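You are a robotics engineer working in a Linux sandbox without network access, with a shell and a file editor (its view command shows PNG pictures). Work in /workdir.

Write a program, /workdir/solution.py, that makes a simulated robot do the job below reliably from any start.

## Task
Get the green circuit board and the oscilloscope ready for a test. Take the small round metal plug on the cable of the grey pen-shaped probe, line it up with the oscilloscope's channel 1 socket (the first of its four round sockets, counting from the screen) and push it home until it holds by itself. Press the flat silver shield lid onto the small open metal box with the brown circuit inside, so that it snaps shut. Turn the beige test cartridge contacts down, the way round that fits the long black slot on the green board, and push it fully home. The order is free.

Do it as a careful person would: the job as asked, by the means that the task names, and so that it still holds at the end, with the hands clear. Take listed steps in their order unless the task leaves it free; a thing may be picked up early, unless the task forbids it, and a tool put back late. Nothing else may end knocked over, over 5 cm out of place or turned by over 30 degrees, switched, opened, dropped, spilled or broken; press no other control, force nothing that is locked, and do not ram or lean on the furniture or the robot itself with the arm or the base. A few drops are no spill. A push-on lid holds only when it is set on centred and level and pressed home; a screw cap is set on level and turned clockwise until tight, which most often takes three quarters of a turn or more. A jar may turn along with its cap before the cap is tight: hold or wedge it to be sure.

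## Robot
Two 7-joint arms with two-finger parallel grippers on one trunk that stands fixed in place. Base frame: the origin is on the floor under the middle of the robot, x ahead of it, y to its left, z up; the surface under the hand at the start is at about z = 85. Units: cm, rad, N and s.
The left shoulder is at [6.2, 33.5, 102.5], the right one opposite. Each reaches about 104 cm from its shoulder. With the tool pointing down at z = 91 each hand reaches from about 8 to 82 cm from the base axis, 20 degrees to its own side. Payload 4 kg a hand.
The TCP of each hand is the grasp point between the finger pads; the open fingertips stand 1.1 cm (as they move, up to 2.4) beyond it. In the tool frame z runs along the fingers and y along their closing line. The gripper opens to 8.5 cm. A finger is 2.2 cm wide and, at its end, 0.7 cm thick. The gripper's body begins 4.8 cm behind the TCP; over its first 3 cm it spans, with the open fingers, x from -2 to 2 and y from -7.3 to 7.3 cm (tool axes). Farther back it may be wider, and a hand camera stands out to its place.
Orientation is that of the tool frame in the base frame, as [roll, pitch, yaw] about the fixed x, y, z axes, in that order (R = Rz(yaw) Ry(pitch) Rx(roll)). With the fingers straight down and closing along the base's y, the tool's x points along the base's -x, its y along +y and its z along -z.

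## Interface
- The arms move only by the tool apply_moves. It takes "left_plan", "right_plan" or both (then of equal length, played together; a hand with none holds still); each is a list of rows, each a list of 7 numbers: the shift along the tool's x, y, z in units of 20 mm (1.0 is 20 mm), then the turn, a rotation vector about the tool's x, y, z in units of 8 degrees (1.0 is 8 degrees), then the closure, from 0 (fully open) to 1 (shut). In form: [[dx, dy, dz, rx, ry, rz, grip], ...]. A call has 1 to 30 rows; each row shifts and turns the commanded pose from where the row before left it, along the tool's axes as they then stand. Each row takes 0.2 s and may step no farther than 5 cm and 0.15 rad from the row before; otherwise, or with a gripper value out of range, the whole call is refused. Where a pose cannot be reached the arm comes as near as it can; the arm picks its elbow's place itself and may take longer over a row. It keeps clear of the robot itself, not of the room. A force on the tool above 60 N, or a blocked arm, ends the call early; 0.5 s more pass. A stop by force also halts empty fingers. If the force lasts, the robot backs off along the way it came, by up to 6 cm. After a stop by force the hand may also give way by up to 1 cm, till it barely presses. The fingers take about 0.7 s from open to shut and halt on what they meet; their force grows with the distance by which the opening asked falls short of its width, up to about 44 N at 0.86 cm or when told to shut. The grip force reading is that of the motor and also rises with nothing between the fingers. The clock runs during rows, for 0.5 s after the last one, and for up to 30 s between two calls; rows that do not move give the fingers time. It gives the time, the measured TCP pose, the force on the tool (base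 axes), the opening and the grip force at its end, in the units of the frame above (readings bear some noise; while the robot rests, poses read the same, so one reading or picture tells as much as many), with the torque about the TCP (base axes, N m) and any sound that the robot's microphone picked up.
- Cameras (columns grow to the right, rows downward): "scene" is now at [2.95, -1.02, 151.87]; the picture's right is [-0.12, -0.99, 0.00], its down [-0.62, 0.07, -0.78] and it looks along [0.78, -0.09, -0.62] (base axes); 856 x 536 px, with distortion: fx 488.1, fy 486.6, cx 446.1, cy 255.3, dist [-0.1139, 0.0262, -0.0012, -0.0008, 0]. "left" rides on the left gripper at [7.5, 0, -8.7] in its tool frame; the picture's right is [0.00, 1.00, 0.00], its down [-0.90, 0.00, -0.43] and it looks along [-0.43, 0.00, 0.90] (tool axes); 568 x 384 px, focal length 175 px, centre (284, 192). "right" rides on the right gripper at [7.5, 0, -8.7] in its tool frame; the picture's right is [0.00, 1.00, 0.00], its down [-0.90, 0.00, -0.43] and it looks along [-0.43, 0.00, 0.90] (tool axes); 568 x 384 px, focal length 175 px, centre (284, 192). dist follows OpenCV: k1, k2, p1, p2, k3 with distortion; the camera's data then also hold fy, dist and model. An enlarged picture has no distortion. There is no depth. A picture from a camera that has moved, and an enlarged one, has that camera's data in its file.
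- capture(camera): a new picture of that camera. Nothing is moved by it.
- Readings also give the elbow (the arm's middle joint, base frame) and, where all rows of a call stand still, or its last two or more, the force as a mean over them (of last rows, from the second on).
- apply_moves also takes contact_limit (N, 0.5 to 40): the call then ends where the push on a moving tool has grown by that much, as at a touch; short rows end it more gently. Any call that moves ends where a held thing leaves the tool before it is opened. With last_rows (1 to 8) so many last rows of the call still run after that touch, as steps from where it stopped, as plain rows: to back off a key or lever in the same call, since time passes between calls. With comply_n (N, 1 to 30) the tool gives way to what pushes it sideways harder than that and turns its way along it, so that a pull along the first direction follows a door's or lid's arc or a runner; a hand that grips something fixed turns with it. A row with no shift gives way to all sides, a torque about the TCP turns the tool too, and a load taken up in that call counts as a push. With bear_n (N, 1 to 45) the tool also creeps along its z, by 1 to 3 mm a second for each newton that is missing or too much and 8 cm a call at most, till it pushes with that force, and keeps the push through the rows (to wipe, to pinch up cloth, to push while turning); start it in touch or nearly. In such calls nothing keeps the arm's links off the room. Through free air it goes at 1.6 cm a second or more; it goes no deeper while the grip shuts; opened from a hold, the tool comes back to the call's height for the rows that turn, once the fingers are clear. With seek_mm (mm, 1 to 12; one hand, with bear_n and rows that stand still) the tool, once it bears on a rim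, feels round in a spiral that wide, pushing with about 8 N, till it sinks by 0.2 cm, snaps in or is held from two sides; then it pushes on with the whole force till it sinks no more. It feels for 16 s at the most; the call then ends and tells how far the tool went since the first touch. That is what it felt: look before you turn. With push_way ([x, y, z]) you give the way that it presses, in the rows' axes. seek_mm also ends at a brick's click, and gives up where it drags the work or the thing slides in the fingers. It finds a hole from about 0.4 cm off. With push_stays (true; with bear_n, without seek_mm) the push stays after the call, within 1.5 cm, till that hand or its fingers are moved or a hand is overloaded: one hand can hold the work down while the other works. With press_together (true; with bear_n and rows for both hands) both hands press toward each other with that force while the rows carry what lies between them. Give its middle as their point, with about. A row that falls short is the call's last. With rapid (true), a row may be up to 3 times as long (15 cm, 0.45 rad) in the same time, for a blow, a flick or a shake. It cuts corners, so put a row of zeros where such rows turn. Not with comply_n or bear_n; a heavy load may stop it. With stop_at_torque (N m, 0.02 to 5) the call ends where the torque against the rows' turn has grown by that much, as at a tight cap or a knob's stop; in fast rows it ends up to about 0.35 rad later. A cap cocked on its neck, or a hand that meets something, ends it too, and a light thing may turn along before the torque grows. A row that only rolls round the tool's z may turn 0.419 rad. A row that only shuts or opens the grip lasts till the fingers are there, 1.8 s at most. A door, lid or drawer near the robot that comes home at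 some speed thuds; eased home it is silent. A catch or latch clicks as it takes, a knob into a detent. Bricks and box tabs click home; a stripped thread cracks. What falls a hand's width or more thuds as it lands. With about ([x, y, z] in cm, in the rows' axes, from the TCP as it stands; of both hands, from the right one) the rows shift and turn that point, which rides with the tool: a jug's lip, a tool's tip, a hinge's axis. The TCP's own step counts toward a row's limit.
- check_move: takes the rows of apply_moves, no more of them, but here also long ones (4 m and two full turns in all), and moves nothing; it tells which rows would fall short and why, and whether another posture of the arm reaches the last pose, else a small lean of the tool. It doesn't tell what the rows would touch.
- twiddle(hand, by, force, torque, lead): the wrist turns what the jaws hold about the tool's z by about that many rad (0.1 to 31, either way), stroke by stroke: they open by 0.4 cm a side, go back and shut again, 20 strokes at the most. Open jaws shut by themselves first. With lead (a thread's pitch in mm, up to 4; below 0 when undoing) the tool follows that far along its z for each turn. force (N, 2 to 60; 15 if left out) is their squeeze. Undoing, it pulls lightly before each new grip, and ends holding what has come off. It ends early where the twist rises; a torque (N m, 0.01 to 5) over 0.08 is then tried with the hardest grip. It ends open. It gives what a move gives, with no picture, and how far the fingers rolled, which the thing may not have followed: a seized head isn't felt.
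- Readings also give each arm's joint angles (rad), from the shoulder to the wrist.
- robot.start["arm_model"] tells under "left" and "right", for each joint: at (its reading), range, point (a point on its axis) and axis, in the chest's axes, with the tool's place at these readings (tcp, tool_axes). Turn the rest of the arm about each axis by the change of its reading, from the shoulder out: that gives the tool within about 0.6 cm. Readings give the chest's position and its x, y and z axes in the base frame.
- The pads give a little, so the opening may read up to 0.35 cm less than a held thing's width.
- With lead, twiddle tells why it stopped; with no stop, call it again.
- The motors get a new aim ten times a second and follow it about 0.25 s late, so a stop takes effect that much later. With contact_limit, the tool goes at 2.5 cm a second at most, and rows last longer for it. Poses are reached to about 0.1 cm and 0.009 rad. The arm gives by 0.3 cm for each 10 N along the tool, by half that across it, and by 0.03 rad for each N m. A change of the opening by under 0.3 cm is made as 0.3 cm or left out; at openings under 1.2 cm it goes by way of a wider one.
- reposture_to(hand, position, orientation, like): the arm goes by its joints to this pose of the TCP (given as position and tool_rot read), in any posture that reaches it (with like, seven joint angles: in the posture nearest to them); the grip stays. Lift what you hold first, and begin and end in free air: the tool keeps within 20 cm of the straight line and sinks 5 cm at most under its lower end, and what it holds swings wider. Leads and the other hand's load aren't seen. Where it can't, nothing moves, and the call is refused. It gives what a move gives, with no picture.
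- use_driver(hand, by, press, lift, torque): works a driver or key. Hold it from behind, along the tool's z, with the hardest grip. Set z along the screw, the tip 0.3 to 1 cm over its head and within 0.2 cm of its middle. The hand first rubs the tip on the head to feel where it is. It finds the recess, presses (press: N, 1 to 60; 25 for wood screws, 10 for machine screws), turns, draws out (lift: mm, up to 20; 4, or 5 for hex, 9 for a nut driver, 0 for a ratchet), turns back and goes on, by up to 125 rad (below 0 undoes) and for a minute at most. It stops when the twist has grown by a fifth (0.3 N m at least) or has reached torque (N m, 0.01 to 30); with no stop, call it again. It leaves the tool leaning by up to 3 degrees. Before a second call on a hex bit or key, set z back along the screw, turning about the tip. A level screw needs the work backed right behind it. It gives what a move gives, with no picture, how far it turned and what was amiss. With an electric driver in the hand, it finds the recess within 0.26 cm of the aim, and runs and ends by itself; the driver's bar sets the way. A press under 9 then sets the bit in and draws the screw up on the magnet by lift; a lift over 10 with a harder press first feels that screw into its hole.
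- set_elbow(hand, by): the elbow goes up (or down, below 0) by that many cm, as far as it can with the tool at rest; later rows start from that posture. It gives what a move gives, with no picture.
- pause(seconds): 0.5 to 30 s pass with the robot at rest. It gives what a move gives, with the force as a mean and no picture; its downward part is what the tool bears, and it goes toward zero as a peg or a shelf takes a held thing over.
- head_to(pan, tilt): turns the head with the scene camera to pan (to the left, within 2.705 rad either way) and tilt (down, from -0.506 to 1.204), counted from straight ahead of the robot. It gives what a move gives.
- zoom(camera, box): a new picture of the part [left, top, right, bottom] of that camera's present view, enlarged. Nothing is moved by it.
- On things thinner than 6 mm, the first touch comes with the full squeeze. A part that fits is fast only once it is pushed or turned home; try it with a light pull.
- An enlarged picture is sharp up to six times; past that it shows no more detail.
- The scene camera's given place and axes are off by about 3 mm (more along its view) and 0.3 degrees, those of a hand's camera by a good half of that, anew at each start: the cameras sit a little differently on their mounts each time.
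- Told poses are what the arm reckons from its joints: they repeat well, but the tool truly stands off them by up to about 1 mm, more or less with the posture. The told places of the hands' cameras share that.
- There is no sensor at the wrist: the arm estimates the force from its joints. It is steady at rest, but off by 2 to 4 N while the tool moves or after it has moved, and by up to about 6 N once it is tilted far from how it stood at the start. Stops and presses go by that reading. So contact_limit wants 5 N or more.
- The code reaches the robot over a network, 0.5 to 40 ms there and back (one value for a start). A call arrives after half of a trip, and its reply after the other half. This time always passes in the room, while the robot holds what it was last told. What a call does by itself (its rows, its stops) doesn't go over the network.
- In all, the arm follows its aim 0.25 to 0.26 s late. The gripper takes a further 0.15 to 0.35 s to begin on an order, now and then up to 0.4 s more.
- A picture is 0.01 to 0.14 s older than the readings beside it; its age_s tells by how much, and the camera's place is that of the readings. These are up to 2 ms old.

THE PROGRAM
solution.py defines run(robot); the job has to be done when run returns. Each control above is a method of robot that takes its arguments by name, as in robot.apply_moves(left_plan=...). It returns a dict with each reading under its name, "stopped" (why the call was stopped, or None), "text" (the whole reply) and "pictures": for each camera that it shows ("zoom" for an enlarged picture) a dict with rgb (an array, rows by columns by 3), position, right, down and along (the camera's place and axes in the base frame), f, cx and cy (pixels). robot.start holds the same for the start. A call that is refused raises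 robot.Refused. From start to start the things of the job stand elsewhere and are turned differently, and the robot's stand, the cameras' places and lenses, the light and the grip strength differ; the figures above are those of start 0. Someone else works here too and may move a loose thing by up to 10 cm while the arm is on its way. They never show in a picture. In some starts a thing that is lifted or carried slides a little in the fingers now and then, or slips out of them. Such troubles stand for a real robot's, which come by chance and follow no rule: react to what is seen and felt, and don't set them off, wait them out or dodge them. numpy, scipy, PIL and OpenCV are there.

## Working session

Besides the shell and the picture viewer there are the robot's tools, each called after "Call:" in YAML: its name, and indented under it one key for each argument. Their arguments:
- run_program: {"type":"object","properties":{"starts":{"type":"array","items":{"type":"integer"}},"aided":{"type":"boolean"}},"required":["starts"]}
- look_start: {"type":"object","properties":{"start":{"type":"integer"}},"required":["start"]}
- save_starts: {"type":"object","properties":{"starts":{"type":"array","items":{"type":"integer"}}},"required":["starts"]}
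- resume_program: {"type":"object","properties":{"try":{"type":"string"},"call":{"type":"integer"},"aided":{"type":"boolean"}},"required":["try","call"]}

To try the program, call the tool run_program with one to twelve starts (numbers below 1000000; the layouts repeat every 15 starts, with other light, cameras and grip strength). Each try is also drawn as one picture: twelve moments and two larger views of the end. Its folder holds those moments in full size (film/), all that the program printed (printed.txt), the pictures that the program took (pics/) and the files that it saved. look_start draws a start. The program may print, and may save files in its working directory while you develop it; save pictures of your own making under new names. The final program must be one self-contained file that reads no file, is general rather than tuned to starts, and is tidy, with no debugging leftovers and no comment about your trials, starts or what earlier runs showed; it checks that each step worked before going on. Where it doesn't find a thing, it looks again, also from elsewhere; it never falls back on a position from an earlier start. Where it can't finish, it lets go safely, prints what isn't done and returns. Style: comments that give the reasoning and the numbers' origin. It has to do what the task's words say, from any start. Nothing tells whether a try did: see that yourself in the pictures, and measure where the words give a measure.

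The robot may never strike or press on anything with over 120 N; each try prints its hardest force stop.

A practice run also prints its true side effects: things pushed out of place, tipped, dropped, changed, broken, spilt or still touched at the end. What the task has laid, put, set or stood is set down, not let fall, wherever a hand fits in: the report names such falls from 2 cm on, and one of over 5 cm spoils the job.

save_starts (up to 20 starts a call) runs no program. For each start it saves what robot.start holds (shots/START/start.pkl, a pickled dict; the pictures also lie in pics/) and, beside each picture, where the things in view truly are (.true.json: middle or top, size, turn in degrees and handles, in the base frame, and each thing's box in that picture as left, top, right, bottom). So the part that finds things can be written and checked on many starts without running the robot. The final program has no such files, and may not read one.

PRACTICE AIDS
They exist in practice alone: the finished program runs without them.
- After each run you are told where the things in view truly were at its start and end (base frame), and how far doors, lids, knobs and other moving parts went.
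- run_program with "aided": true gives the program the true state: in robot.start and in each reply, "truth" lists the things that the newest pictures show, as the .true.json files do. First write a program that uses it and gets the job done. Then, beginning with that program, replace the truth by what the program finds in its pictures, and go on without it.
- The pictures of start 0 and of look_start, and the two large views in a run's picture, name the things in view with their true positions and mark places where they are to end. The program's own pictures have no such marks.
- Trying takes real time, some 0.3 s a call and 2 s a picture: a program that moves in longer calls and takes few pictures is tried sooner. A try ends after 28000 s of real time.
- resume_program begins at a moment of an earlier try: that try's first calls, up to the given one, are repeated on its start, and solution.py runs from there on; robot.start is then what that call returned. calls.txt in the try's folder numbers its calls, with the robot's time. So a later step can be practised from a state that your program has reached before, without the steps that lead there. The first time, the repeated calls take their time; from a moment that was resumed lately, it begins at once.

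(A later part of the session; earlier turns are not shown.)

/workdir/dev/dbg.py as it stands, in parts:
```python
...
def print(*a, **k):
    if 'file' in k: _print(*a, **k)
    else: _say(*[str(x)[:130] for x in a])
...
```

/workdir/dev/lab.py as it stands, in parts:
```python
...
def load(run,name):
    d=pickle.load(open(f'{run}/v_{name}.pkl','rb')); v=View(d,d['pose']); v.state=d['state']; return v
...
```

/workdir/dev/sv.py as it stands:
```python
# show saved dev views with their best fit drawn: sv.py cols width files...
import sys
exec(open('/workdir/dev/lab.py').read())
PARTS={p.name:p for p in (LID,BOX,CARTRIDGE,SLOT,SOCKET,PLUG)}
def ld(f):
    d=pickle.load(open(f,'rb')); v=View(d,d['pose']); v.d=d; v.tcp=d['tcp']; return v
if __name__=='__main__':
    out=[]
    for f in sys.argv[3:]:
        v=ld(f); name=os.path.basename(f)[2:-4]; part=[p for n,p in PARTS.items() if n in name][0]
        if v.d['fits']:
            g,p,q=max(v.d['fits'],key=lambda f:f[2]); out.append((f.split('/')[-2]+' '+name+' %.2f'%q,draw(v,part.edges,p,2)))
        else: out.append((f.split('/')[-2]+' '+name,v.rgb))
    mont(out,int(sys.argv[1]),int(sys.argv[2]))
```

```bash
cd /workdir; sed -n 1,300p dev/p3_job.py
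```

```text
# ---------------------------------------------------------------------------
# The job
# ---------------------------------------------------------------------------

CLEAR = 104.0                              # a height of the TCP that clears all things in mid bench
RESTING = (1, 1, 0.3, 0.2, 0.2, 10)        # slack of a part on the bench: it lies level
FALLEN = (1, 1, 1.5, 15, 15, 10)           # of one that has fallen: it may lie tilted
HELD = (0.5, 0.02, 0.5, 0.06, 0.5, 0.06)   # and of a held one: it slides in the pads' plane
MATCH = 0.62                               # a true fit matches more of the edges than this

LID_SEAT = shift(0, 0, 0.45)   # the lid's top as it meets the box, from the rim
CARD_TIP = shift(-4.5, 0, 0)   # in the cartridge's frame
UPRIGHT = axes(Z, -X)          # in the slot's frame; the label says "to the gold edge"
PLUG_TIP = shift(2.97, 0, 0)


def squared(grip):
    """A part's pose in the tool as the jaws force it: centred, and flat against the pads."""
    normal = grip[:3, abs(grip[1, :3]).argmax()]
    rotation = turn(np.degrees(np.cross(normal, Y)) * np.sign(normal[1])) @ shift(-place(grip)) @ grip
    return shift(place(grip) * (1, 0, 1)) @ rotation


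def face_up(pose):
    return pose if pose[2, 2] > 0 else pose @ turn(180 * X)


def tilt(pose):
    return np.degrees(np.arccos(min(abs(pose[2, 2]), 1)))


def levelled(pose):
    return shift(place(pose)) @ turn(heading(pose[:, 0]) * Z) @ inv(face_up(pose)) @ pose


class Push:
    """A held part on its way home along `way`; at `target` it meets the mouth."""

    def __init__(self, hand, target, way, home):
        self.hand, self.target, self.way, self.home = hand, target, way, home
        self.unloaded = hand.force
        hand.rig.snapped = False

    @property
    def depth(self):
        return (place(self.hand.pose @ self.hand.grip) - place(self.target)) @ self.way

    @property
    def force(self):
        return (self.unloaded - self.hand.force) @ self.way

    def press(self, force):
        """Push on up to a force or a snap. The arm gives 1 cm for about 20 N."""
        for _ in range(12):
            missing = force - self.force
            if self.hand.rig.snapped or missing < 1.5 or self.depth > self.home + 0.6:
                break
            if self.hand.push_to(shift(self.way * np.clip(missing / 20, 0.15, 0.4)) @ self.hand.aim):
                break

    def ease(self):
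        """Take the push off, so that the hand does not lurch when it lets go."""
        for _ in range(3):
            if self.force > 4:
                self.hand.push_to(shift(-self.way * self.force / 25) @ self.hand.aim, 0.4)

    def seek(self):
        """Feel round on the rim for the mouth."""
        self.ease()
        way = self.hand.pose[:3, :3].T @ self.way
        self.hand.play(self.hand.rest(2), bear_n=12, seek_mm=3, push_way=way.tolist())
        self.hand.aim = self.hand.pose

    def rock(self, tip, angle):
        """Tip the part about its front end, the one way in which the pads do not square it."""
        pivot = shift(carried(self.hand.grip, place(tip)))
        self.hand.push_to(self.hand.aim @ pivot @ turn(angle * Y) @ inv(pivot), 0.2)

    def finish(self):
        """Ease off; with no snap back out step by step, for the catch may still take."""
        self.ease()
        for _ in range(8):
            if not self.hand.rig.snapped and self.depth > -1.2:
                self.hand.push_to(shift(-0.5 * self.way) @ self.hand.aim, 0.5)
        if not self.hand.rig.snapped:
            raise Trouble(f"the {self.hand.load.name} did not snap home")


class Job:
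    def __init__(self, robot):
        self.rig = Rig(robot)
        self.left, self.right = self.rig.left, self.rig.right
        self.places = {}   # the latest pose of each part that has been found
        self.fallen = {}   # where each part that got loose was last held
        self.tiles = []    # the head's latest pictures of the bench

    # -- moving ------------------------------------------------------------

    def go(self, hand, goal, step=4.0, **options):
        stopped = hand.move(goal, step, **options)
        if stopped:
            raise Trouble(stopped)
        if norm(place(hand.pose) - place(goal)) > 0.7:
            raise Trouble(f"the {hand.name} hand cannot reach {place(goal).round()}")

    @staticmethod
    def raised(hand, pose, height=CLEAR):
        """Drawn back along the fingers and up to a height, and in where the arm is too short."""
        way = Z - pose[:3, 2]
        pose = shift(way / way[2] * max(height - pose[2, 3], 0)) @ pose
        inward = (hand.shoulder - place(pose)) * (1, 1, 0)
        return shift(inward / norm(inward) * max(hand.stretch(pose) - ARM + 1.5, 0) * 1.3) @ pose

    def travel(self, hand, goal):
        """Go to a pose; if it is far, over the top of the things between.

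        A load goes no higher than it has to, so that a fall does it no harm.
        """
        if norm(place(goal)[:2] - place(hand.aim)[:2]) > 14:
            height = CLEAR if hand.load is None else max(goal[2, 3], hand.aim[2, 3])
            for pose in (hand.aim, goal):
                if pose[2, 3] < height - 1:
                    self.go(hand, self.raised(hand, pose, height))
        self.go(hand, goal, 3.0)

    def park(self, hand):
        """Out of the head's view and of the other hand's way; a load stays over the bench."""
        goal = shift(28, 55 * hand.side, 115) @ tool(30 * hand.side, 10)
        if hand.load:
            goal = shift(40, 36 * hand.side, hand.aim[2, 3]) @ shift(-place(hand.aim)) @ hand.aim
        if norm(place(hand.pose) - place(goal)) > 1:
            self.travel(hand, goal)

    def lift_off(self, hand):
        """Rise straight up. After a lasting push the first move only takes the load off."""
        height = hand.pose[2, 3] + 2.5
        for _ in range(4):
            if hand.pose[2, 3] < height - 0.5:
                hand.aim = hand.pose
                hand.move(shift(0, 0, 2.5) @ hand.aim, 0.8)

    # -- looking -----------------------------------------------------------

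    def calibrate(self, hand):
        """Find where the camera sits on its mount from how it sees its own fingers."""
        slack = (0.3, 0.3, 0.3, 0.01, 0.01, 0.01)
        best = MATCH
        for x, y in ((38, 35), (34, 25), (36, 45)):   # over the bare front of the bench
            if best < 0.85:
                hand.move(shift(x, y * hand.side, 112) @ tool(0, 35))
                view = hand.look_at(finger_edges, hand.pose, 1.2)
                fingers, _ = fit(view, finger_edges, hand.pose, slack, 0.6)
                fingers, match = fit(view, finger_edges, fingers, slack, 0.3)
                if match > best:
                    best, hand.camera = match, inv(fingers) @ view.pose

    def survey(self):
        """Picture the whole bench with the head, in six overlapping tiles."""
        for hand in (self.left, self.right):
            self.park(hand)
        ways = [turn(pan * Z) @ turn(tilt * Y) for tilt, side in ((38, 1), (54, -1))
                for pan in (-34 * side, 0, 34 * side)]
        self.tiles = [self.rig.look(self.rig.head_place + 100 * way[:3, 0], 46) for way in ways]

    def whereabouts(self, part, passed=()):
        """Where a part was last seen; the head's pictures tell it to about 1 cm."""
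        for again in (False, True):
            if part not in self.places:
                if again or not self.tiles:
                    self.survey()
                fallen = part in self.fallen
                region = (self.fallen[part], (18, 18)) if fallen and not again else ((60, 0), (36, 75))
                pose = locate(self.tiles, part, *region, fallen, passed)
                if pose is not None:
                    self.places[part] = pose
        if part not in self.places:
            raise Trouble(f"the {part.name} is nowhere to be seen")
        return self.places[part]

    def measure(self, hand, part, *guesses):
        """A resting part's exact pose from a close picture, or None."""
        view = hand.look_at(part.edges, guesses[0], 1.0)
        if part in self.fallen:
            guesses = [fit(view, part.edges, guess @ turn(18 * axis), FALLEN, 0.7)[0]
                       for guess in guesses for axis in (0 * X, X, -X, Y, -Y)] + list(guesses)
        fits = [fit(view, part.edges, guess, RESTING) for guess in guesses]
        pose, match = max(fits, key=lambda f: f[1] - 0.002 * tilt(f[0]))
        if match < MATCH or not -0.6 < pose[2, 3] - part.height < (4 if part in self.fallen else 0.6):
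            return None
        self.places[part] = levelled(pose) if tilt(pose) < 3 else pose
        return self.places[part]

    def inspect(self, hand, part, vantage):
        """Bring a hand to `vantage(pose)` over a part and measure the part from there.

        The part may have been moved meanwhile, so the hand first searches round
        the place and follows; failing that, the head looks over the bench anew.
        """
        passed = []
        for attempt in range(6):
            guess = self.whereabouts(part, passed)
            self.travel(hand, vantage(guess) @ shift(0, 0.7 * (attempt % 3), -0.7 * (attempt % 3)))
            seen = locate([hand.look([place(guess)], 13)], part, place(guess), (11, 11), part in self.fallen)
            if seen is not None and norm((place(seen) - place(guess))[:2]) > 1.8:
                self.places[part] = seen
                continue
            ends = (0, 180) if part is LID else (0,)   # its patches look alike both ways round
            pose = None if seen is None else self.measure(hand, part, *[seen @ turn(end * Z) for end in ends])
            if pose is not None:
                return pose
            if seen is None or attempt % 2:
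                passed = [place(guess)] if attempt % 2 and not passed else []
                del self.places[part]
                self.tiles = []
        raise Trouble(f"the {part.name} cannot be made out")

    def lose(self, part, pose):
        """A part has got loose at `pose`: it has to be looked for anew."""
        self.fallen[part] = place(pose)
        self.places.pop(part, None)
        self.tiles = []

    def check_grip(self, hand):
        """Measure how the held part lies in the fingers; its weight may have drawn it down."""
        part, grip = hand.load, squared(hand.grip)
        known = hand.pose @ grip
        view = hand.look_at(part.edges, known, 1.3)
        down = hand.pose[2, :3] * (-1, 0, -1)
        down /= max(norm(down), 0.1)

        def best(changes):
            # Of two fits that match alike, the one nearer to the known grip is likelier.
            fits = [fit(view, part.edges, hand.pose @ change @ grip, HELD, frame=hand.pose) for change in changes]
            return max(fits, key=lambda f: f[1] - 0.04 * norm(place(inv(known) @ f[0]))
                       - 0.002 * norm(turn_between(known, f[0])))

        slides = [shift(slide * down) for slide in (0, 0.35, 0.7, 1.05)]
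        pose, match = best(slides)
        if match < 0.78:   # a push or the cable may also have shoved or turned it
            pose, match = best(slides + [shift(x, 0, z) @ turn(angle * Y) for x in (-0.6, 0, 0.6)
                                         for z in (-0.6, 0, 0.6) for angle in range(-24, 25, 8)])
        if match < MATCH - 0.1:
            raise Trouble(f"the {part.name} does not show in the {hand.name} hand")
        hand.grip = inv(hand.pose) @ pose

    # -- taking and letting go ---------------------------------------------

    def seize(self, hand, part, pose):
        """Shut the fingers on a part; they must stop at its width."""
        hand.load, hand.grip, hand.slipped = part, squared(inv(hand.pose) @ pose), False
        # 0.75 cm under the lid's width gives nearly the full force, and spares the box if the lid slips.
        hand.open_to(hand.width - 0.75 if part is LID else 0)
        if abs(hand.reading("opening") - hand.width) > 0.35:   # what the pads may give
            hand.load = None
            raise Trouble(f"the {hand.name} hand missed the {part.name}")

    def take(self, hand, part, pose, grasp, gap):
        """Take a part that lies at `pose`, with the tool at `grasp` and `gap` cm to spare.

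        The parts are low, so the open fingers feel for the bench and then rise by
        as much as their tips will swing down in shutting.
        """
        hold = inv(pose) @ grasp
        width = part.size[abs(hold[:3, 1]).argmax()]
        hand.open_to(width + gap)
        self.go(hand, grasp @ shift(0, 0, -3.5), 2.0)
        pose = self.measure(hand, part, pose)
        if pose is None:
            raise Trouble(f"the {part.name} is no longer under the hand")
        grasp = pose @ hold
        up = Z - grasp[2, 1] * grasp[:3, 1]   # in the pads' plane
        self.go(hand, shift(1.6 * up) @ grasp, 1.0)
        swing = (fingertips(width) - fingertips(width + gap)) * -grasp[2, 2]
        if (hand.move(shift(0.2 * up) @ grasp, 0.4, contact_limit=8)
                or hand.move(shift(-(swing + 0.8) * up) @ grasp, 0.12, contact_limit=5)):
            grasp = shift((swing + 0.1) * up) @ hand.aim
        hand.move(grasp, 0.2)
        self.seize(hand, part, pose)
        self.go(hand, shift(0, 0, 1.0) @ hand.aim, 0.8)

    @staticmethod
    def rescue_grasp(hand, part, pose):
        """As steep as the arm reaches, the camera never low; the lid across its more level axis."""
        lengthwise = part is LID and abs(pose[2, 0]) < abs(pose[2, 1]) + 0.1
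        reach = fingertips(part.size[0 if lengthwise else 1])
        grasps = [face_up(pose) @ shift(0, 0, -0.3) @ tool(yaw + 90 * lengthwise, lean) @ shift(0, 0, -reach)
                  for lean in range(0, 61, 5) for yaw in (0, 180)]
        return hand.first_in_reach(sorted((g for g in grasps if g[2, 0] > -0.15), key=tilt))

    def pick(self, hand, part, grasp, gap):
        """Find a part and take it; `grasp(pose)` gives the tool's pose for it.

        One that has fallen awkwardly is first taken from above and laid straight.
        """
        back = shift(-2, 0, -8)
        hand.open_to(max(part.size[:2]) + gap)
        if part in self.fallen:
            pose = self.inspect(hand, part, lambda pose: self.rescue_grasp(hand, part, pose) @ back)
```

```bash
cd /workdir; sed -n 301,580p dev/p3_job.py; cat dev/dbg.py; cat dev/inj.py; cat dev/sub.py
```

```text
            if tilt(pose) > 8 or tilt(grasp(pose)) > 40 or hand.strain(grasp(pose)) > 0.95:
                self.take(hand, part, pose, self.rescue_grasp(hand, part, pose), max(gap, 1.1))
                self.lay_down(hand)
        pose = self.inspect(hand, part, lambda pose: grasp(pose) @ back)
        self.take(hand, part, pose, grasp(pose), gap)

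    def release(self, hand, back=5):
        """Open a little wider than the part and draw back along the fingers."""
        hand.open_to(hand.width + (0.6 if hand.width > 5 else 1.6))
        hand.load, hand.aim = None, hand.pose
        hand.move(hand.aim @ shift(0, 0, -back), 1.0)

    def lay_down(self, hand):
        """Set the load down on the bare front of the bench, pointing to the middle."""
        part = hand.load
        slope = 30 if abs(hand.grip[1, 2]) > 0.5 else 0   # a finger under it needs room
        lying = turn(-slope * Y) @ turn(180 * (hand.grip[2, 2] > 0.3) * X) @ inv(hand.grip)
        goals = [shift(37, 20 * hand.side, 91) @ turn(yaw * hand.side * Z) @ lying for yaw in (-90, 90)]
        try:
            self.go(hand, self.raised(hand, hand.aim, hand.aim[2, 3] + 5), 2.0)
            self.travel(hand, hand.first_in_reach(goals))
        except Trouble:
            if hand.slipped:
                raise
        hand.move(shift(0, 0, TABLE - hand.aim[2, 3]) @ hand.aim, 0.4, contact_limit=5)
        self.lose(part, hand.pose @ hand.grip)
        self.release(hand)

    # -- pushing home ------------------------------------------------------

    def line_up(self, hand, target, way):
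        """Bring the held part to 0.3 cm short of `target`.

        Several short moves one way let the aim make up for the joints' friction.
        """
        self.go(hand, shift(-1.8 * way) @ target @ inv(hand.grip), 1.5)
        self.check_grip(hand)
        for gap in (1.1, 0.6, 0.3):
            self.go(hand, shift(-gap * way) @ target @ inv(hand.grip), 0.3)

    def insert(self, hand, mouth, way, tip, home, probe):
        """Push the held part's `tip` into a mouth till it snaps, `home` cm in.

        A push of `probe` N takes it well in, unless it sits on the rim.
        """
        self.line_up(hand, mouth @ inv(tip), way)
        push = Push(hand, mouth @ inv(tip), way, home)
        push.press(probe)
        if not self.rig.snapped:
            self.check_grip(hand)
            astray = norm(np.cross(carried(hand.pose @ hand.grip, place(tip)) - place(mouth), way))
            if push.depth < 0.3 and astray < 0.3:
                push.seek()
        for angle in (0, 2.5, -5, 7.5, -10):   # the catch only takes a part that stands straight
            if not self.rig.snapped and push.depth > 0.3:
                push.rock(tip, angle)
                push.press(30)
        push.finish()

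    def let_go(self, hand):
        """Let go of a part that has snapped home, and see that it stays."""
        part, pose = hand.load, hand.pose @ hand.grip
        self.release(hand, 3)
        _, match = fit(hand.look_at(part.edges, pose, 1.3), part.edges, pose, (0.3, 0.3, 0.3, 1, 1, 1), 0.5)
        if not self.rig.snapped or match < MATCH - 0.2:
            self.lose(part, pose)
            raise Trouble(f"the {part.name} does not stay")

    # -- the lid -----------------------------------------------------------

    def lid_grasp(self, lid):
        """Fingers down over its two short edges, their tips 1 mm above the mat."""
        grasps = [lid @ shift(0, 0, fingertips(LID.size[0]) - 0.3) @ tool(yaw) for yaw in (90, -90)]
        return min(grasps, key=self.left.strain)

    def shut_lid(self):
        hand = self.left
        if hand.load is None:
            self.pick(hand, LID, self.lid_grasp, 1.1)
            self.go(hand, shift(0, 0, 2.8) @ hand.aim, 1.5)
            self.check_grip(hand)

        def seat(box):
            return hand.first_in_reach([box @ LID_SEAT @ turn(yaw * Z) for yaw in (0, 180)],
                                       lambda lid: lid @ inv(hand.grip))

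        # Drawn back 7 cm, the lid leaves the camera a free view straight down into the box.
        box = self.inspect(hand, BOX, lambda box: shift(0, 0, 1.8) @ seat(box) @ inv(hand.grip) @ shift(-7, 0, 0))
        self.line_up(hand, seat(box), -Z)
        push = Push(hand, seat(box), -Z, 0.3)
        push.press(30)
        push.finish()
        self.let_go(hand)

    # -- the cartridge -----------------------------------------------------

    def cartridge_grasp(self, cartridge):
        """By its two narrow sides, leaning back 33 degrees: for reach, and to leave its top free."""
        return face_up(cartridge) @ shift(-0.4, 0, 1.37) @ tool(0, 33)

    def hand_over(self):
        """Pass the cartridge to the right hand, over the bare front of the bench.

        That hand takes it by its faces, from the top, and leans along the slot no
        more than it has to for reach.
        """
        left, right = self.left, self.right
        seated = self.whereabouts(SLOT) @ UPRIGHT @ inv(CARD_TIP)
        grasps = [shift(1.6, 0, 0) @ axes(Y, -X) @ turn(lean * Y) for lean in sorted(range(-36, 16, 2), key=abs)]
        grasp = right.first_in_reach(grasps, lambda grasp: seated @ grasp)
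        meeting = shift(40, 4, 93) @ turn(-90 * Z) @ turn(-30 * Y) @ turn(-10 * X)
        if left.grip[2, 2] > 0:   # it was lying on its face
            meeting = meeting @ turn(180 * X)
        right.open_to(3.5)
        self.travel(right, meeting @ shift(9, 0, 0) @ grasp)
        self.go(left, shift(0, 8, 0) @ meeting @ inv(left.grip), 3.0)
        self.check_grip(left)
        self.go(left, meeting @ inv(left.grip), 2.0)
        self.go(right, meeting @ shift(5, 0, 0) @ grasp, 1.5)
        self.check_grip(left)
        cartridge = left.pose @ left.grip
        self.go(right, cartridge @ shift(4.5, 0, 0) @ grasp, 1.5)
        self.go(right, cartridge @ grasp, 0.5, contact_limit=8)
        self.seize(right, CARTRIDGE, cartridge)
        self.release(left)
        self.park(left)

    def slot_vantage(self, slot):
        """Drawn back along the slot till the camera sees all of it past the cartridge's corner."""
        hand = self.right
        above = shift(0, 0, 2.5) @ slot @ UPRIGHT @ inv(CARD_TIP)
        vantages = []
        for lean in range(0, -31, -3):
            swung = above @ inv(hand.grip) @ turn(lean * Y)
            eye = carried(inv(slot) @ swung, place(hand.camera))
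            corner = carried(inv(slot) @ swung @ hand.grip, (-2.9, 3.6, 0))
            hidden = corner[1] - (eye[1] - corner[1]) * corner[2] / (eye[2] - corner[2])
            vantages.append(shift(-(hidden + 3.5) * slot[:3, 1]) @ swung)
        return hand.first_in_reach(vantages)

    def clear_socket(self, socket):
        """If the seated cartridge bars the way to the socket, slide the board aside by it.

        The hand with the plug is 13 cm wide, and lower than the cartridge's top
        within 12 cm of the socket. The board goes well under the 5 cm that it may.
        """
        hand = self.right
        corners = carried(inv(socket) @ hand.pose @ hand.grip, [(0, y, z) for y in (-3.6, 3.6) for z in (-0.7, 0.7)])
        side = np.sign(corners[:, 1].mean())
        overlap = (7 - side * corners[corners[:, 0] > -12, 1]).max(initial=0)
        if overlap > 0:
            hand.move(shift(side * min(overlap, 3.2) * socket[:3, 1]) @ hand.aim, 0.3, contact_limit=12)

    def seat_cartridge(self):
        left, right = self.left, self.right
        socket = self.whereabouts(SOCKET)
        if right.load is None:
            if left.load is None:
                # Opened no wider than this, the fingers stay clear of the power supply beside it.
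                self.pick(left, CARTRIDGE, self.cartridge_grasp, 0.65)
                self.go(left, shift(-4, -2, 3) @ left.aim, 2.0)
                self.check_grip(left)
            self.hand_over()
        slot = self.inspect(right, SLOT, self.slot_vantage)
        self.insert(right, slot @ UPRIGHT, -Z, CARD_TIP, 0.9, 22)
        self.clear_socket(socket)
        self.let_go(right)

    # -- the plug ----------------------------------------------------------

    def plug_grasp(self, plug, lean):
        """By the dark body, from behind, the fingers' lower corners just off the bench."""
        tips = shift(0.8, 0, 1.1 * np.sin(np.radians(lean)) - 0.6)
        return plug @ tips @ tool(0, lean) @ shift(0, 0, -fingertips(PLUG.size[1]))

    def hold_scope(self, socket):
        """Press on the oscilloscope's top: it slides at 11 N, and the plug needs 20."""
        hand = self.left
        top = hand.first_in_reach([socket @ shift(4.3, 6, 14.4) @ tool(-35, lean) @ shift(0, 0, -fingertips(0))
                                   for lean in range(40, 66, 2)])
        hand.open_to(0)
        self.travel(hand, shift(-8, 4, 6) @ top)
        self.go(hand, shift(0, 0, 2.5) @ top, 2.0)
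        if not hand.move(shift(0, 0, -1.5) @ top, 0.4, contact_limit=6):
            raise Trouble("the left hand did not meet the oscilloscope's top")
        way = hand.pose[:3, :3].T @ (-Z - 0.1 * socket[:3, 0])
        hand.play(hand.rest(4), bear_n=30, push_way=way.tolist(), push_stays=True)

    def connect_plug(self):
        hand = self.right
        socket = self.whereabouts(SOCKET)
        if hand.load is None:
            # The least lean that reaches the socket keeps the hand highest over the board.
            pushed = socket @ shift(2.5, 0, 0) @ inv(PLUG_TIP)
            lean = hand.first_in_reach(range(40, 66), lambda lean: self.plug_grasp(pushed, lean))
            self.pick(hand, PLUG, lambda pose: self.plug_grasp(pose, lean), 1.7)
            self.check_grip(hand)
            # The cable has to pass in front of the soldering iron that stands between.
            self.go(hand, shift(min(56 - hand.aim[0, 3], 0), 6, 97 - hand.aim[2, 3]) @ hand.aim)
            self.go(hand, shift(55, place(socket)[1] - 26, 97) @ tool(0, lean))
            self.go(hand, shift(66, place(socket)[1] - 2, 98) @ tool(0, lean))
        socket = self.inspect(hand, SOCKET, lambda socket: socket @ shift(-5, 0, 5) @ inv(hand.grip @ PLUG_TIP))
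        try:
            self.hold_scope(socket)
            self.go(hand, socket @ shift(-3, 0, 2) @ inv(hand.grip @ PLUG_TIP), 1.5)
            socket = self.measure(hand, SOCKET, socket)
            if socket is None:
                raise Trouble("the socket is no longer in front of the plug")
            self.insert(hand, socket, socket[:3, 0], PLUG_TIP, 1.25, 11)
            self.let_go(hand)
        finally:
            self.lift_off(self.left)

    # -- the whole ---------------------------------------------------------

    def recover(self):
        """After trouble: see what the hands still hold, and get the empty ones clear."""
        for hand in (self.left, self.right):
            hand.aim = hand.pose
            if hand.load:
                hand.play(hand.rest(3))   # empty jaws need a moment to run shut
                if hand.slipped or abs(hand.reading("opening") - hand.width) > 0.35:
                    self.lose(hand.load, hand.pose @ hand.grip)
                    hand.load = None
            if hand.load is None and hand.pose[2, 3] < CLEAR:
                hand.open_to(hand.reading("opening") + 1.0)
                hand.move(hand.aim @ shift(0, 0, -5), 1.5)

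    def start_afresh(self):
        for hand in (self.left, self.right):
            if hand.load:
                self.lay_down(hand)

    def attempt(self, action):
        try:
            action()
        except Trouble as trouble:
            print(f"Trouble: {trouble}.")
            with contextlib.suppress(Trouble):
                self.recover()
            return False
        return True

    def complete(self, step):
        """Four tries with the grip that there is, and four more after laying the part down."""
        for _ in range(2):
            if any(self.attempt(step) for _ in range(4)):
                return True
            self.attempt(self.start_afresh)
        return False

    def get_ready(self):
        for hand in (self.left, self.right):
            self.calibrate(hand)
            self.park(hand)

    def get_clear(self):
        for hand in (self.left, self.right):
            hand.move(self.raised(hand, hand.aim), 2.0)
            hand.move(shift(-8, 0, 2) @ hand.aim)


def run(robot):
    job = Job(robot)
    job.attempt(job.get_ready)
    # The plug comes last, so that its cable never lies in the way.
    steps = {"shutting the lid": job.shut_lid, "seating the cartridge": job.seat_cartridge,
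             "connecting the plug": job.connect_plug}
    undone = [name for name, step in steps.items() if not job.complete(step)]
    job.attempt(job.get_clear)
    print("Not done: " + ", ".join(undone) + "." if undone else "All three steps are done.")

# ------------------------------------------------------------ development only
import pickle as _pk, traceback as _tb
np.set_printoptions(precision=2, suppress=True, linewidth=200)
_S = dict(n=0, rig=None, calls=0, fits=[], log=open('log.txt', 'w'))
def _six(p): return np.r_[place(p), turn_between(np.eye(4), p)]
def _p(*a, loud=False):
    t = '%5.1f' % (_S['rig'].readings['time'] if _S['rig'] else 0)
    print(t, *a, file=_S['log'], flush=True)
    if loud: _print(t, *a)
_print = print
def _say(*a): _p('#%d' % _S['calls'], *a, loud=True)
_call = Rig.call
def call(self, control, **a):
    _S['rig'] = self; _S['calls'] += 1
    r = _call(self, control, **a)
    extra = [l[:150] for l in r['text'].split('\n') if any(k in l for k in ('heard', 'reach', 'short', 'seek', 'sank', 'felt', 'slid')) and not l.startswith('stopped')]
    if r['stopped'] or extra: _p('  call', _S['calls'], 'STOP' if r['stopped'] else '', (r['stopped'] or '')[:90], extra)
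    return r
Rig.call = call
_zoom = Rig.zoom
def zoom(self, *a):
    _S['calls'] += 1
    return _zoom(self, *a)
Rig.zoom = zoom
_look = Hand.look
def look(self, points, margin):
    v = _look(self, points, margin); _S['n'] += 1; v.n = _S['n']; v.tcp = self.pose; v.hand = self.name; _S['fits'] = []; _S['view'] = v
    return v
Hand.look = look
def _keep(tag, **more):
    v = _S['view']
    _pk.dump(dict(rgb=v.rgb.astype(np.uint8), f=v.f, cx=v.centre[0], cy=v.centre[1], pose=v.pose, tcp=v.tcp, hand=v.hand, fits=_S['fits'], **more), open(f'v_{v.n:02d}_{tag}.pkl', 'wb'))
_fit = fit
def fit(view, outline, guess, slack, reach=0.3, frame=None):
    p, q = _fit(view, outline, guess, slack, reach, frame); _S['fits'].append((guess, p, q)); return p, q
_search = search
def search(*a):
    r = _search(*a); _S['scores'].append(r[1]); return r
_locate = locate
def locate(views, part, centre, reach, fallen, passed=()):
    _S['scores'] = []
    p = _locate(views, part, centre, reach, fallen, passed)
    _p('locate', part.name, 'head' if len(views) > 1 else f'v{views[0].n}', None if p is None else np.r_[place(p), heading(p[:, 0]), p[2, 2]], np.array(_S['scores'][1::2]))
    if len(views) == 1: _keep('wide_' + part.name, centre=centre)
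    return p
def _wrap(cls, name):
    old = getattr(cls, name)
    def deco(f):
        setattr(cls, name, lambda self, *a, **k: f(old, self, *a, **k))
    return deco
@_wrap(Job, 'measure')
def _(old, self, hand, part, guess, *a):
    p = old(self, hand, part, guess, *a); _keep('at_' + part.name, result=p)
    _p('measure', part.name, f"v{_S['n']}", None if p is None else np.r_[place(p), heading(p[:, 0]), tilt(p)], 'match', np.array(sorted(f[2] for f in _S['fits'])[::-1])[:4])
    return p
@_wrap(Job, 'check_grip')
def _(old, self, hand):
    was = hand.grip
    try: old(self, hand)
    finally:
        _keep('held_' + hand.load.name + '_' + hand.name, old=was, grip=hand.grip)
        d = hand.grip @ inv(was); m = place(hand.grip) - place(was)
        _p('SLID' if norm(m) > .22 else 'grip', hand.name, hand.load.name, f"v{_S['n']}", m, turn_between(np.eye(4), d), 'match %.2f' % max(f[2] for f in _S['fits']), len(_S['fits']), 'open', hand.reading('opening'))
def _off(push):
    hand = push.hand; tip = {CARTRIDGE: CARD_TIP, PLUG: PLUG_TIP}.get(hand.load, np.eye(4))
    return _six(inv(push.target @ tip) @ hand.pose @ hand.grip @ tip)
@_wrap(Push, '__init__')
def _(old, self, hand, *a):
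    old(self, hand, *a); _S['push'] = self
    _p('lined up', hand.load.name, 'call', _S['calls'], _off(self), 'twist %.0f strain %.2f lean %.0f q7 %.0f' % (hand.swing_and_yaw(hand.pose)[2], hand.strain(hand.pose), norm(hand.swing_and_yaw(hand.pose)[0]), np.degrees(hand.reading('joint angles')[6])))
@_wrap(Hand, 'push_to')
def _(old, self, goal, step=.2, **o):
    r = old(self, goal, step, **o); push = _S.get('push')
    if push and push.hand is self and self.load: _p('   push d %.2f' % push.depth, _off(push), 'F', self.force - push.unloaded, 'left F', self.rig.left.force if self.load is PLUG else '')
    return r
@_wrap(Push, 'seek')
def _(old, self):
    _p('SEEK', self.hand.load.name); old(self); _p('   sought d %.2f' % self.depth, _off(self))
@_wrap(Push, 'finish')
def _(old, self):
    try: old(self)
    finally: _S['push'] = None
@_wrap(Job, 'clear_socket')
def _(old, self, socket):
    a = self.right.pose; f = self.right.force; old(self, socket); _p('board slid', place(self.right.pose) - place(a), self.right.force - f)
@_wrap(Job, 'lay_down')
def _(old, self, hand):
    _p('LAY DOWN', hand.load.name); old(self, hand)
@_wrap(Job, 'let_go')
def _(old, self, hand):
    name = hand.load.name; n = _S['n']
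    try: old(self, hand)
    finally:
        if _S['n'] > n and _S['fits']:
            _keep('done_' + name); g, p, q = max(_S['fits'], key=lambda f: f[2])
            _p('DONE', name, 'call', _S['calls'], 'by sight moved', _six(inv(g) @ p), 'match %.2f' % q, 'at', place(p))
@_wrap(Job, 'calibrate')
def _(old, self, hand):
    old(self, hand); _keep('fingers_' + hand.name); _p('camera', hand.name, place(hand.camera) - place(HAND_CAMERA), 'match %.2f' % _S['fits'][-1][2])
@_wrap(Job, 'seize')
def _(old, self, hand, part, pose, *a):
    try: old(self, hand, part, pose, *a)
    finally: _p('seize', part.name, 'call', _S['calls'], 'opening', hand.reading('opening'), 'grip', hand.reading('grip_force'), 'F', hand.force, 'tcp z %.2f' % hand.pose[2, 3], 'in tool', place(inv(hand.pose) @ pose))
def print(*a, **k):
    if 'file' in k: _print(*a, **k)
    else: _say(*[str(x)[:130] for x in a])
_run = run
def run(robot):
    try: _run(robot)
    except Exception: _print(_tb.format_exc()); _p(_tb.format_exc())

# ---- dev: staged drops
import os
_N = int(os.getcwd().split('start')[-1]) if 'start' in os.getcwd() else -1
_PLAN = {0: ('lid', .5, .4, 8), 1: ('lid', 0, 3.7, 10), 2: ('lid', 4.7, .5, 5), 3: ('lid', 3.4, -2.8, 25), 5: ('lid', -.5, -3.4, -20),
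         4: ('none',), 6: ('cartL', .5), 7: ('cartL', 1), 8: ('cartR', .45), 9: ('cartR', 1), 10: ('plug', 1), 11: ('plug', 2), 12: ('plug', 3), 13: ('cartR', .3), 14: ('cartR', .8)}
_I = _PLAN[_N % 15]; _S['done'] = False
def _drop(hand):
    _S['done'] = True; _say('STAGED DROP', _I, place(hand.pose))
    hand.open_to(hand.width + 1); hand.play(hand.rest(3)); hand.slipped = True
    raise Trouble('staged drop')
@_wrap(Job, 'line_up')
def _(old, self, hand, target, way):
    if _I[0] == 'lid' and hand.load is LID and not _S['done']:
        self.go(hand, shift(0, 0, 1.8) @ target @ shift(_I[1], _I[2], 0) @ turn(_I[3] * Z) @ inv(hand.grip)); _drop(hand)
    old(self, hand, target, way)
@_wrap(Job, 'go')
def _(old, self, hand, goal, *a, **k):
    far = norm((place(goal) - place(hand.aim))[:2]) > 12
    kind = {(CARTRIDGE, 'left'): 'cartL', (CARTRIDGE, 'right'): 'cartR', (PLUG, 'right'): 'plug'}.get((hand.load, hand.name))
    if far and not _S['done'] and kind == _I[0]:
        if kind == 'plug':
            _S['leg'] = _S.get('leg', 0) + 1
            if _S['leg'] == _I[1]: old(self, hand, goal, *a, **k); _drop(hand)
        else:
            rows = hand.rows_to(goal, 3.0); hand.play(rows[:int(len(rows) * _I[1] + .5)]); hand.aim = hand.pose; _drop(hand)
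    old(self, hand, goal, *a, **k)
_whole = _run
def _run(robot):
    if _I[0] == 'none': return _whole(robot)
    job = Job(robot); job.attempt(job.get_ready)
    _say('result', job.complete({'lid': job.shut_lid, 'cartL': job.seat_cartridge, 'cartR': job.seat_cartridge, 'plug': job.connect_plug}[_I[0]]))
    job.attempt(job.get_clear)
def sub(path,pairs):
    s=open(path).read()
    for a,b in pairs:
        assert s.count(a)==1,(path,a,s.count(a))
        s=s.replace(a,b)
    open(path,'w').write(s)
def between(path,start,end,new):
    s=open(path).read(); assert s.count(start)==1,(start,s.count(start)); i=s.index(start); j=s.index(end,i) if end else len(s)
    open(path,'w').write(s[:i]+new+s[j:])
```

```bash
cd /workdir; cat runs/024_start68/log.txt | cut -c1-220 | head -70; echo; cat runs/024_start68/calls.txt | head -5; ls runs/024_start68 | head -30
```

```text
  5.8 camera left [-0.02 -0.1  -0.16] match 1.00
 13.9 camera right [-0.01  0.13 -0.06] match 1.00
 24.7 locate socket head [90.2  -3.9  88.25  0.    1.  ] [0.89]
 27.9 locate cartridge head [88.  39.3 85.9  0.   1. ] [0.92]
 34.1 locate cartridge v3 [87.8 39.  85.9  0.   1. ] [0.92]
 34.1 measure cartridge v4 [87.8  39.02 85.9   0.13  0.  ] match [0.93]
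 36.4 measure cartridge v5 [87.8  39.01 85.86 -0.01  0.  ] match [1.]
 41.4   call 29 STOP stopped in row 7 (left hand): the force on the tool changed by as much as was asked; the c []
 44.1 seize cartridge call 31 opening 7.2 grip 35.9 F [-0.3 -1.  -1.7] tcp z 87.23 in tool [-0.41  0.02  1.36]
 46.5 grip left cartridge v6 [ 0.04  0.   -0.05] [-0.08  0.01 -0.06] match 0.94 4 open 7.2
 46.5 locate slot head [60.1  -4.8  87.17  0.    1.  ] [0.87]
 58.9 SLID left cartridge v7 [-0.53 -0.    0.82] [ 0.13 -3.61  0.04] match 0.94 4 open 7.2
 62.1 grip left cartridge v8 [ 0. -0. -0.] [-0.   -0.13 -0.02] match 0.97 4 open 7.2
 67.2 seize cartridge call 45 opening 1.4 grip 36.3 F [-1.9 -0.5  1.3] tcp z 93.74 in tool [-0.    0.08  1.57]
 78.9 #51 STAGED DROP ('cartR', 0.45) [48.79 -3.86 95.69]
 81.1 #53 Trouble: staged drop.
 99.2 locate cartridge head [ 51.2  -4.9  85.9 -60.    1. ] [0.79 0.76 0.72 0.52 0.51 0.51]
108.6 locate cartridge v9 [ 50.8  -5.   85.9 -58.    1. ] [0.95 0.84 0.68 0.55 0.55 0.49]
108.6 measure cartridge v10 [ 50.82  -5.02  86.2  -59.22   3.44] match [1. 1. 1. 1.]
112.4 locate cartridge v11 [ 50.92  -5.12  85.9  -60.     1.  ] [0.97 0.87 0.7  0.53 0.54 0.49]
112.4 measure cartridge v12 [ 50.86  -5.03  86.17 -59.39   0.  ] match [0.94 0.94 0.94 0.94]
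116.2 measure cartridge v13 [ 50.87  -5.03  86.1  -59.34   0.  ] match [0.94 0.94 0.94 0.94]
121.9   call 84 STOP stopped in row 6 (left hand): the force on the tool changed by as much as was asked; the c []
124.8 seize cartridge call 86 opening 7.25 grip 36.0 F [ 0.  -1.5  0.2] tcp z 87.71 in tool [-0.53 -0.03  1.58]
127.2 grip left cartridge v14 [-0.   -0.03  0.01] [ 0.3   1.08 -0.11] match 0.81 4 open 7.25
133.5 #92 Trouble: the right hand cannot reach [40. -5. 98.].
139.4 #97 Trouble: the right hand cannot reach [40. -5. 98.].
145.7 #102 Trouble: the right hand cannot reach [40. -5. 98.].
154.8 LAY DOWN cartridge
161.7   call 107 STOP stopped in row 25 (left hand): the force on the tool changed by as much as was asked; the  []
184.9 locate cartridge head [ 45.97  -5.85  85.9  -58.     1.  ] [0.72 0.68 0.65 0.52 0.51 0.51]
193.9 locate cartridge v15 [ 45.97  -5.85  85.9  -60.     1.  ] [0.96 0.85 0.7  0.55 0.55 0.5 ]
193.9 measure cartridge v16 [ 46.01  -5.86  85.89 -59.42   0.  ] match [1. 1. 1. 1.]
197.8 locate cartridge v17 [ 46.01  -5.86  85.9  -60.     1.  ] [0.94 0.81 0.65 0.55 0.53 0.48]
197.8 measure cartridge v18 [ 46.07  -5.87  85.91 -59.39   0.  ] match [0.93 0.93 0.93 0.93]
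202.1 measure cartridge v19 [ 46.07  -5.84  85.87 -59.31   0.  ] match [0.9 0.9 0.9 0.9]
208.2   call 139 STOP stopped in row 8 (left hand): the force on the tool changed by as much as was asked; the c []
210.9 seize cartridge call 141 opening 7.2 grip 35.6 F [ 0.8 -0.9 -0.1] tcp z 87.26 in tool [-0.45  0.04  1.37]
213.3 grip left cartridge v20 [0.04 0.   0.02] [ 0.32  1.17 -0.32] match 0.88 4 open 7.2
220.2 #147 Trouble: the right hand cannot reach [40. -5. 98.].
231.5 #152 Trouble: the right hand cannot reach [40. -5. 98.].
241.7 #157 Trouble: the right hand cannot reach [40. -5. 98.].
243.3   call 158 STOP stopped in row 3 (left hand): the arm was blocked (hand on the other arm); the commanded p []
248.1 #162 Trouble: the right hand cannot reach [40. -5. 98.].
251.8 LAY DOWN cartridge
254.8   call 167 STOP stopped in row 3 (left hand): the force on the tool changed by as much as was asked (hand  []
257.6 #169 result False

1 5.8 s apply_moves
2 5.8 s zoom
3 8.2 s apply_moves
4 13.9 s apply_moves
5 13.9 s zoom
calls.txt
film
film.png
log.txt
pics
printed.txt
solution.py
v_01_fingers_left.pkl
v_02_fingers_right.pkl
v_03_wide_cartridge.pkl
v_04_at_cartridge.pkl
v_05_at_cartridge.pkl
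v_06_held_cartridge_left.pkl
v_07_held_cartridge_left.pkl
v_08_held_cartridge_left.pkl
v_09_wide_cartridge.pkl
v_10_at_cartridge.pkl
v_11_wide_cartridge.pkl
v_12_at_cartridge.pkl
v_13_at_cartridge.pkl
v_14_held_cartridge_left.pkl
v_15_wide_cartridge.pkl
v_16_at_cartridge.pkl
v_17_wide_cartridge.pkl
v_18_at_cartridge.pkl
v_19_at_cartridge.pkl
v_20_held_cartridge_left.pkl
```

```bash
cd /workdir; cat dev/h9.py; python3 - <<'E'
import pickle,glob
f=sorted(glob.glob('shots/*/start.pkl'))[0]
s=pickle.load(open(f,'rb'))
import json
m=s['arm_model']
for side in ('left','right'):
    print(side)
    a=m[side]
    print(type(a), a.keys() if isinstance(a,dict) else len(a))
    print(a)
E
```

```text
exec(open('/workdir/dev/sv.py').read().split("if __name__")[0])
out=[]
for f in ('66/v_07','69/v_09','69/v_10','70/v_08','70/v_13','63/v_10'):
    v=ld(glob.glob('024_start'+f+'*')[0]); out.append((f,v.rgb.astype(np.uint8)))
for r,at,k in (('024_start66',(58,30.5),1),('024_start69',(60.4,-1.4),1),('024_start70',(56.5,-42),1),('024_start71',(58,-16.3),1),('024_start72',(69,6),1),('024_start68',(51,-5),1)):
    tiles=[v for v in pics(r) if v.pose[2,3]>140][6*k:6*k+6]
    v=max(tiles,key=lambda v:v.inset(v.pixels(np.r_[at,86.5]))); c=v.pixels(np.r_[at,86.5]).astype(int)
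    sl=np.s_[max(c[1]-90,0):c[1]+90,max(c[0]-135,0):c[0]+135]
    out+=[(r,v.rgb[sl].astype(np.uint8))]
mont(out,3,620)
d=pickle.load(open('/workdir/shots/0/start.pkl','rb'))
for h in ('left','right'):
    m=d['arm_model'][h]
    print(h,m if h=='right' else '')
left
<class 'dict'> dict_keys(['at', 'range', 'point', 'axis', 'slides', 'tcp', 'tool_axes'])
{'at': [0.46304, 0.03316, -0.03456, 1.16291, 0.00122, 1.94482, 2.64487], 'range': [[-3.05433, 3.05433], [-2.19911, 2.19911], [-3.05433, 3.05433], [0.03491, 2.53073], [-3.05433, 3.05433], [-2.04204, 2.04204], [-3.05433, 3.05433]], 'point': [[6.0, 33.0, -12.84], [6.24, 33.48, 0.0], [7.15, 33.74, 21.03], [7.47, 32.87, 42.05], [24.21, 23.06, 49.68], [32.87, 18.34, 53.56], [32.87, 18.32, 36.81]], 'axis': [[0.0, 0.0, -1.0], [0.4467, 0.8947, 0.0], [0.0297, -0.0148, 0.9995], [0.4773, 0.8788, -0.0011], [0.818, -0.4438, 0.366], [0.4768, 0.879, 0.0], [0.0006, -0.0003, -1.0]], 'slides': [False, False, False, False, False, False, False], 'tcp': [32.88, 18.32, 22.61], 'tool_axes': [[-1.0, 0.0003, -0.0006], [0.0003, 1.0, -0.0003], [0.0006, -0.0003, -1.0]]}
right
<class 'dict'> dict_keys(['at', 'range', 'point', 'axis', 'slides', 'tcp', 'tool_axes'])
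{'at': [0.60685, 0.16703, -0.02269, 1.08996, 0.00419, 1.88338, 2.51415], 'range': [[-3.05433, 3.05433], [-2.19911, 2.19911], [-3.05433, 3.05433], [0.03491, 2.53073], [-3.05433, 3.05433], [-2.04204, 2.04204], [-3.05433, 3.05433]], 'point': [[6.0, -33.0, -12.84], [6.31, -33.44, 0.0], [9.54, -31.97, 20.75], [12.04, -29.46, 41.49], [27.71, -17.3, 47.93], [35.85, -11.36, 51.2], [35.86, -11.34, 34.46]], 'axis': [[0.0, 0.0, 1.0], [-0.5703, 0.8214, 0.0], [-0.1366, -0.0948, -0.9861], [-0.5885, 0.8085, 0.0038], [-0.7697, -0.5588, -0.3087], [-0.5874, 0.8093, -0.0003], [-0.0012, -0.0005, 1.0]], 'slides': [False, False, False, False, False, False, False], 'tcp': [35.88, -11.33, 20.25], 'tool_axes': [[-1.0, -0.0004, -0.0012], [-0.0004, 1.0, 0.0005], [0.0012, 0.0005, -1.0]]}
```

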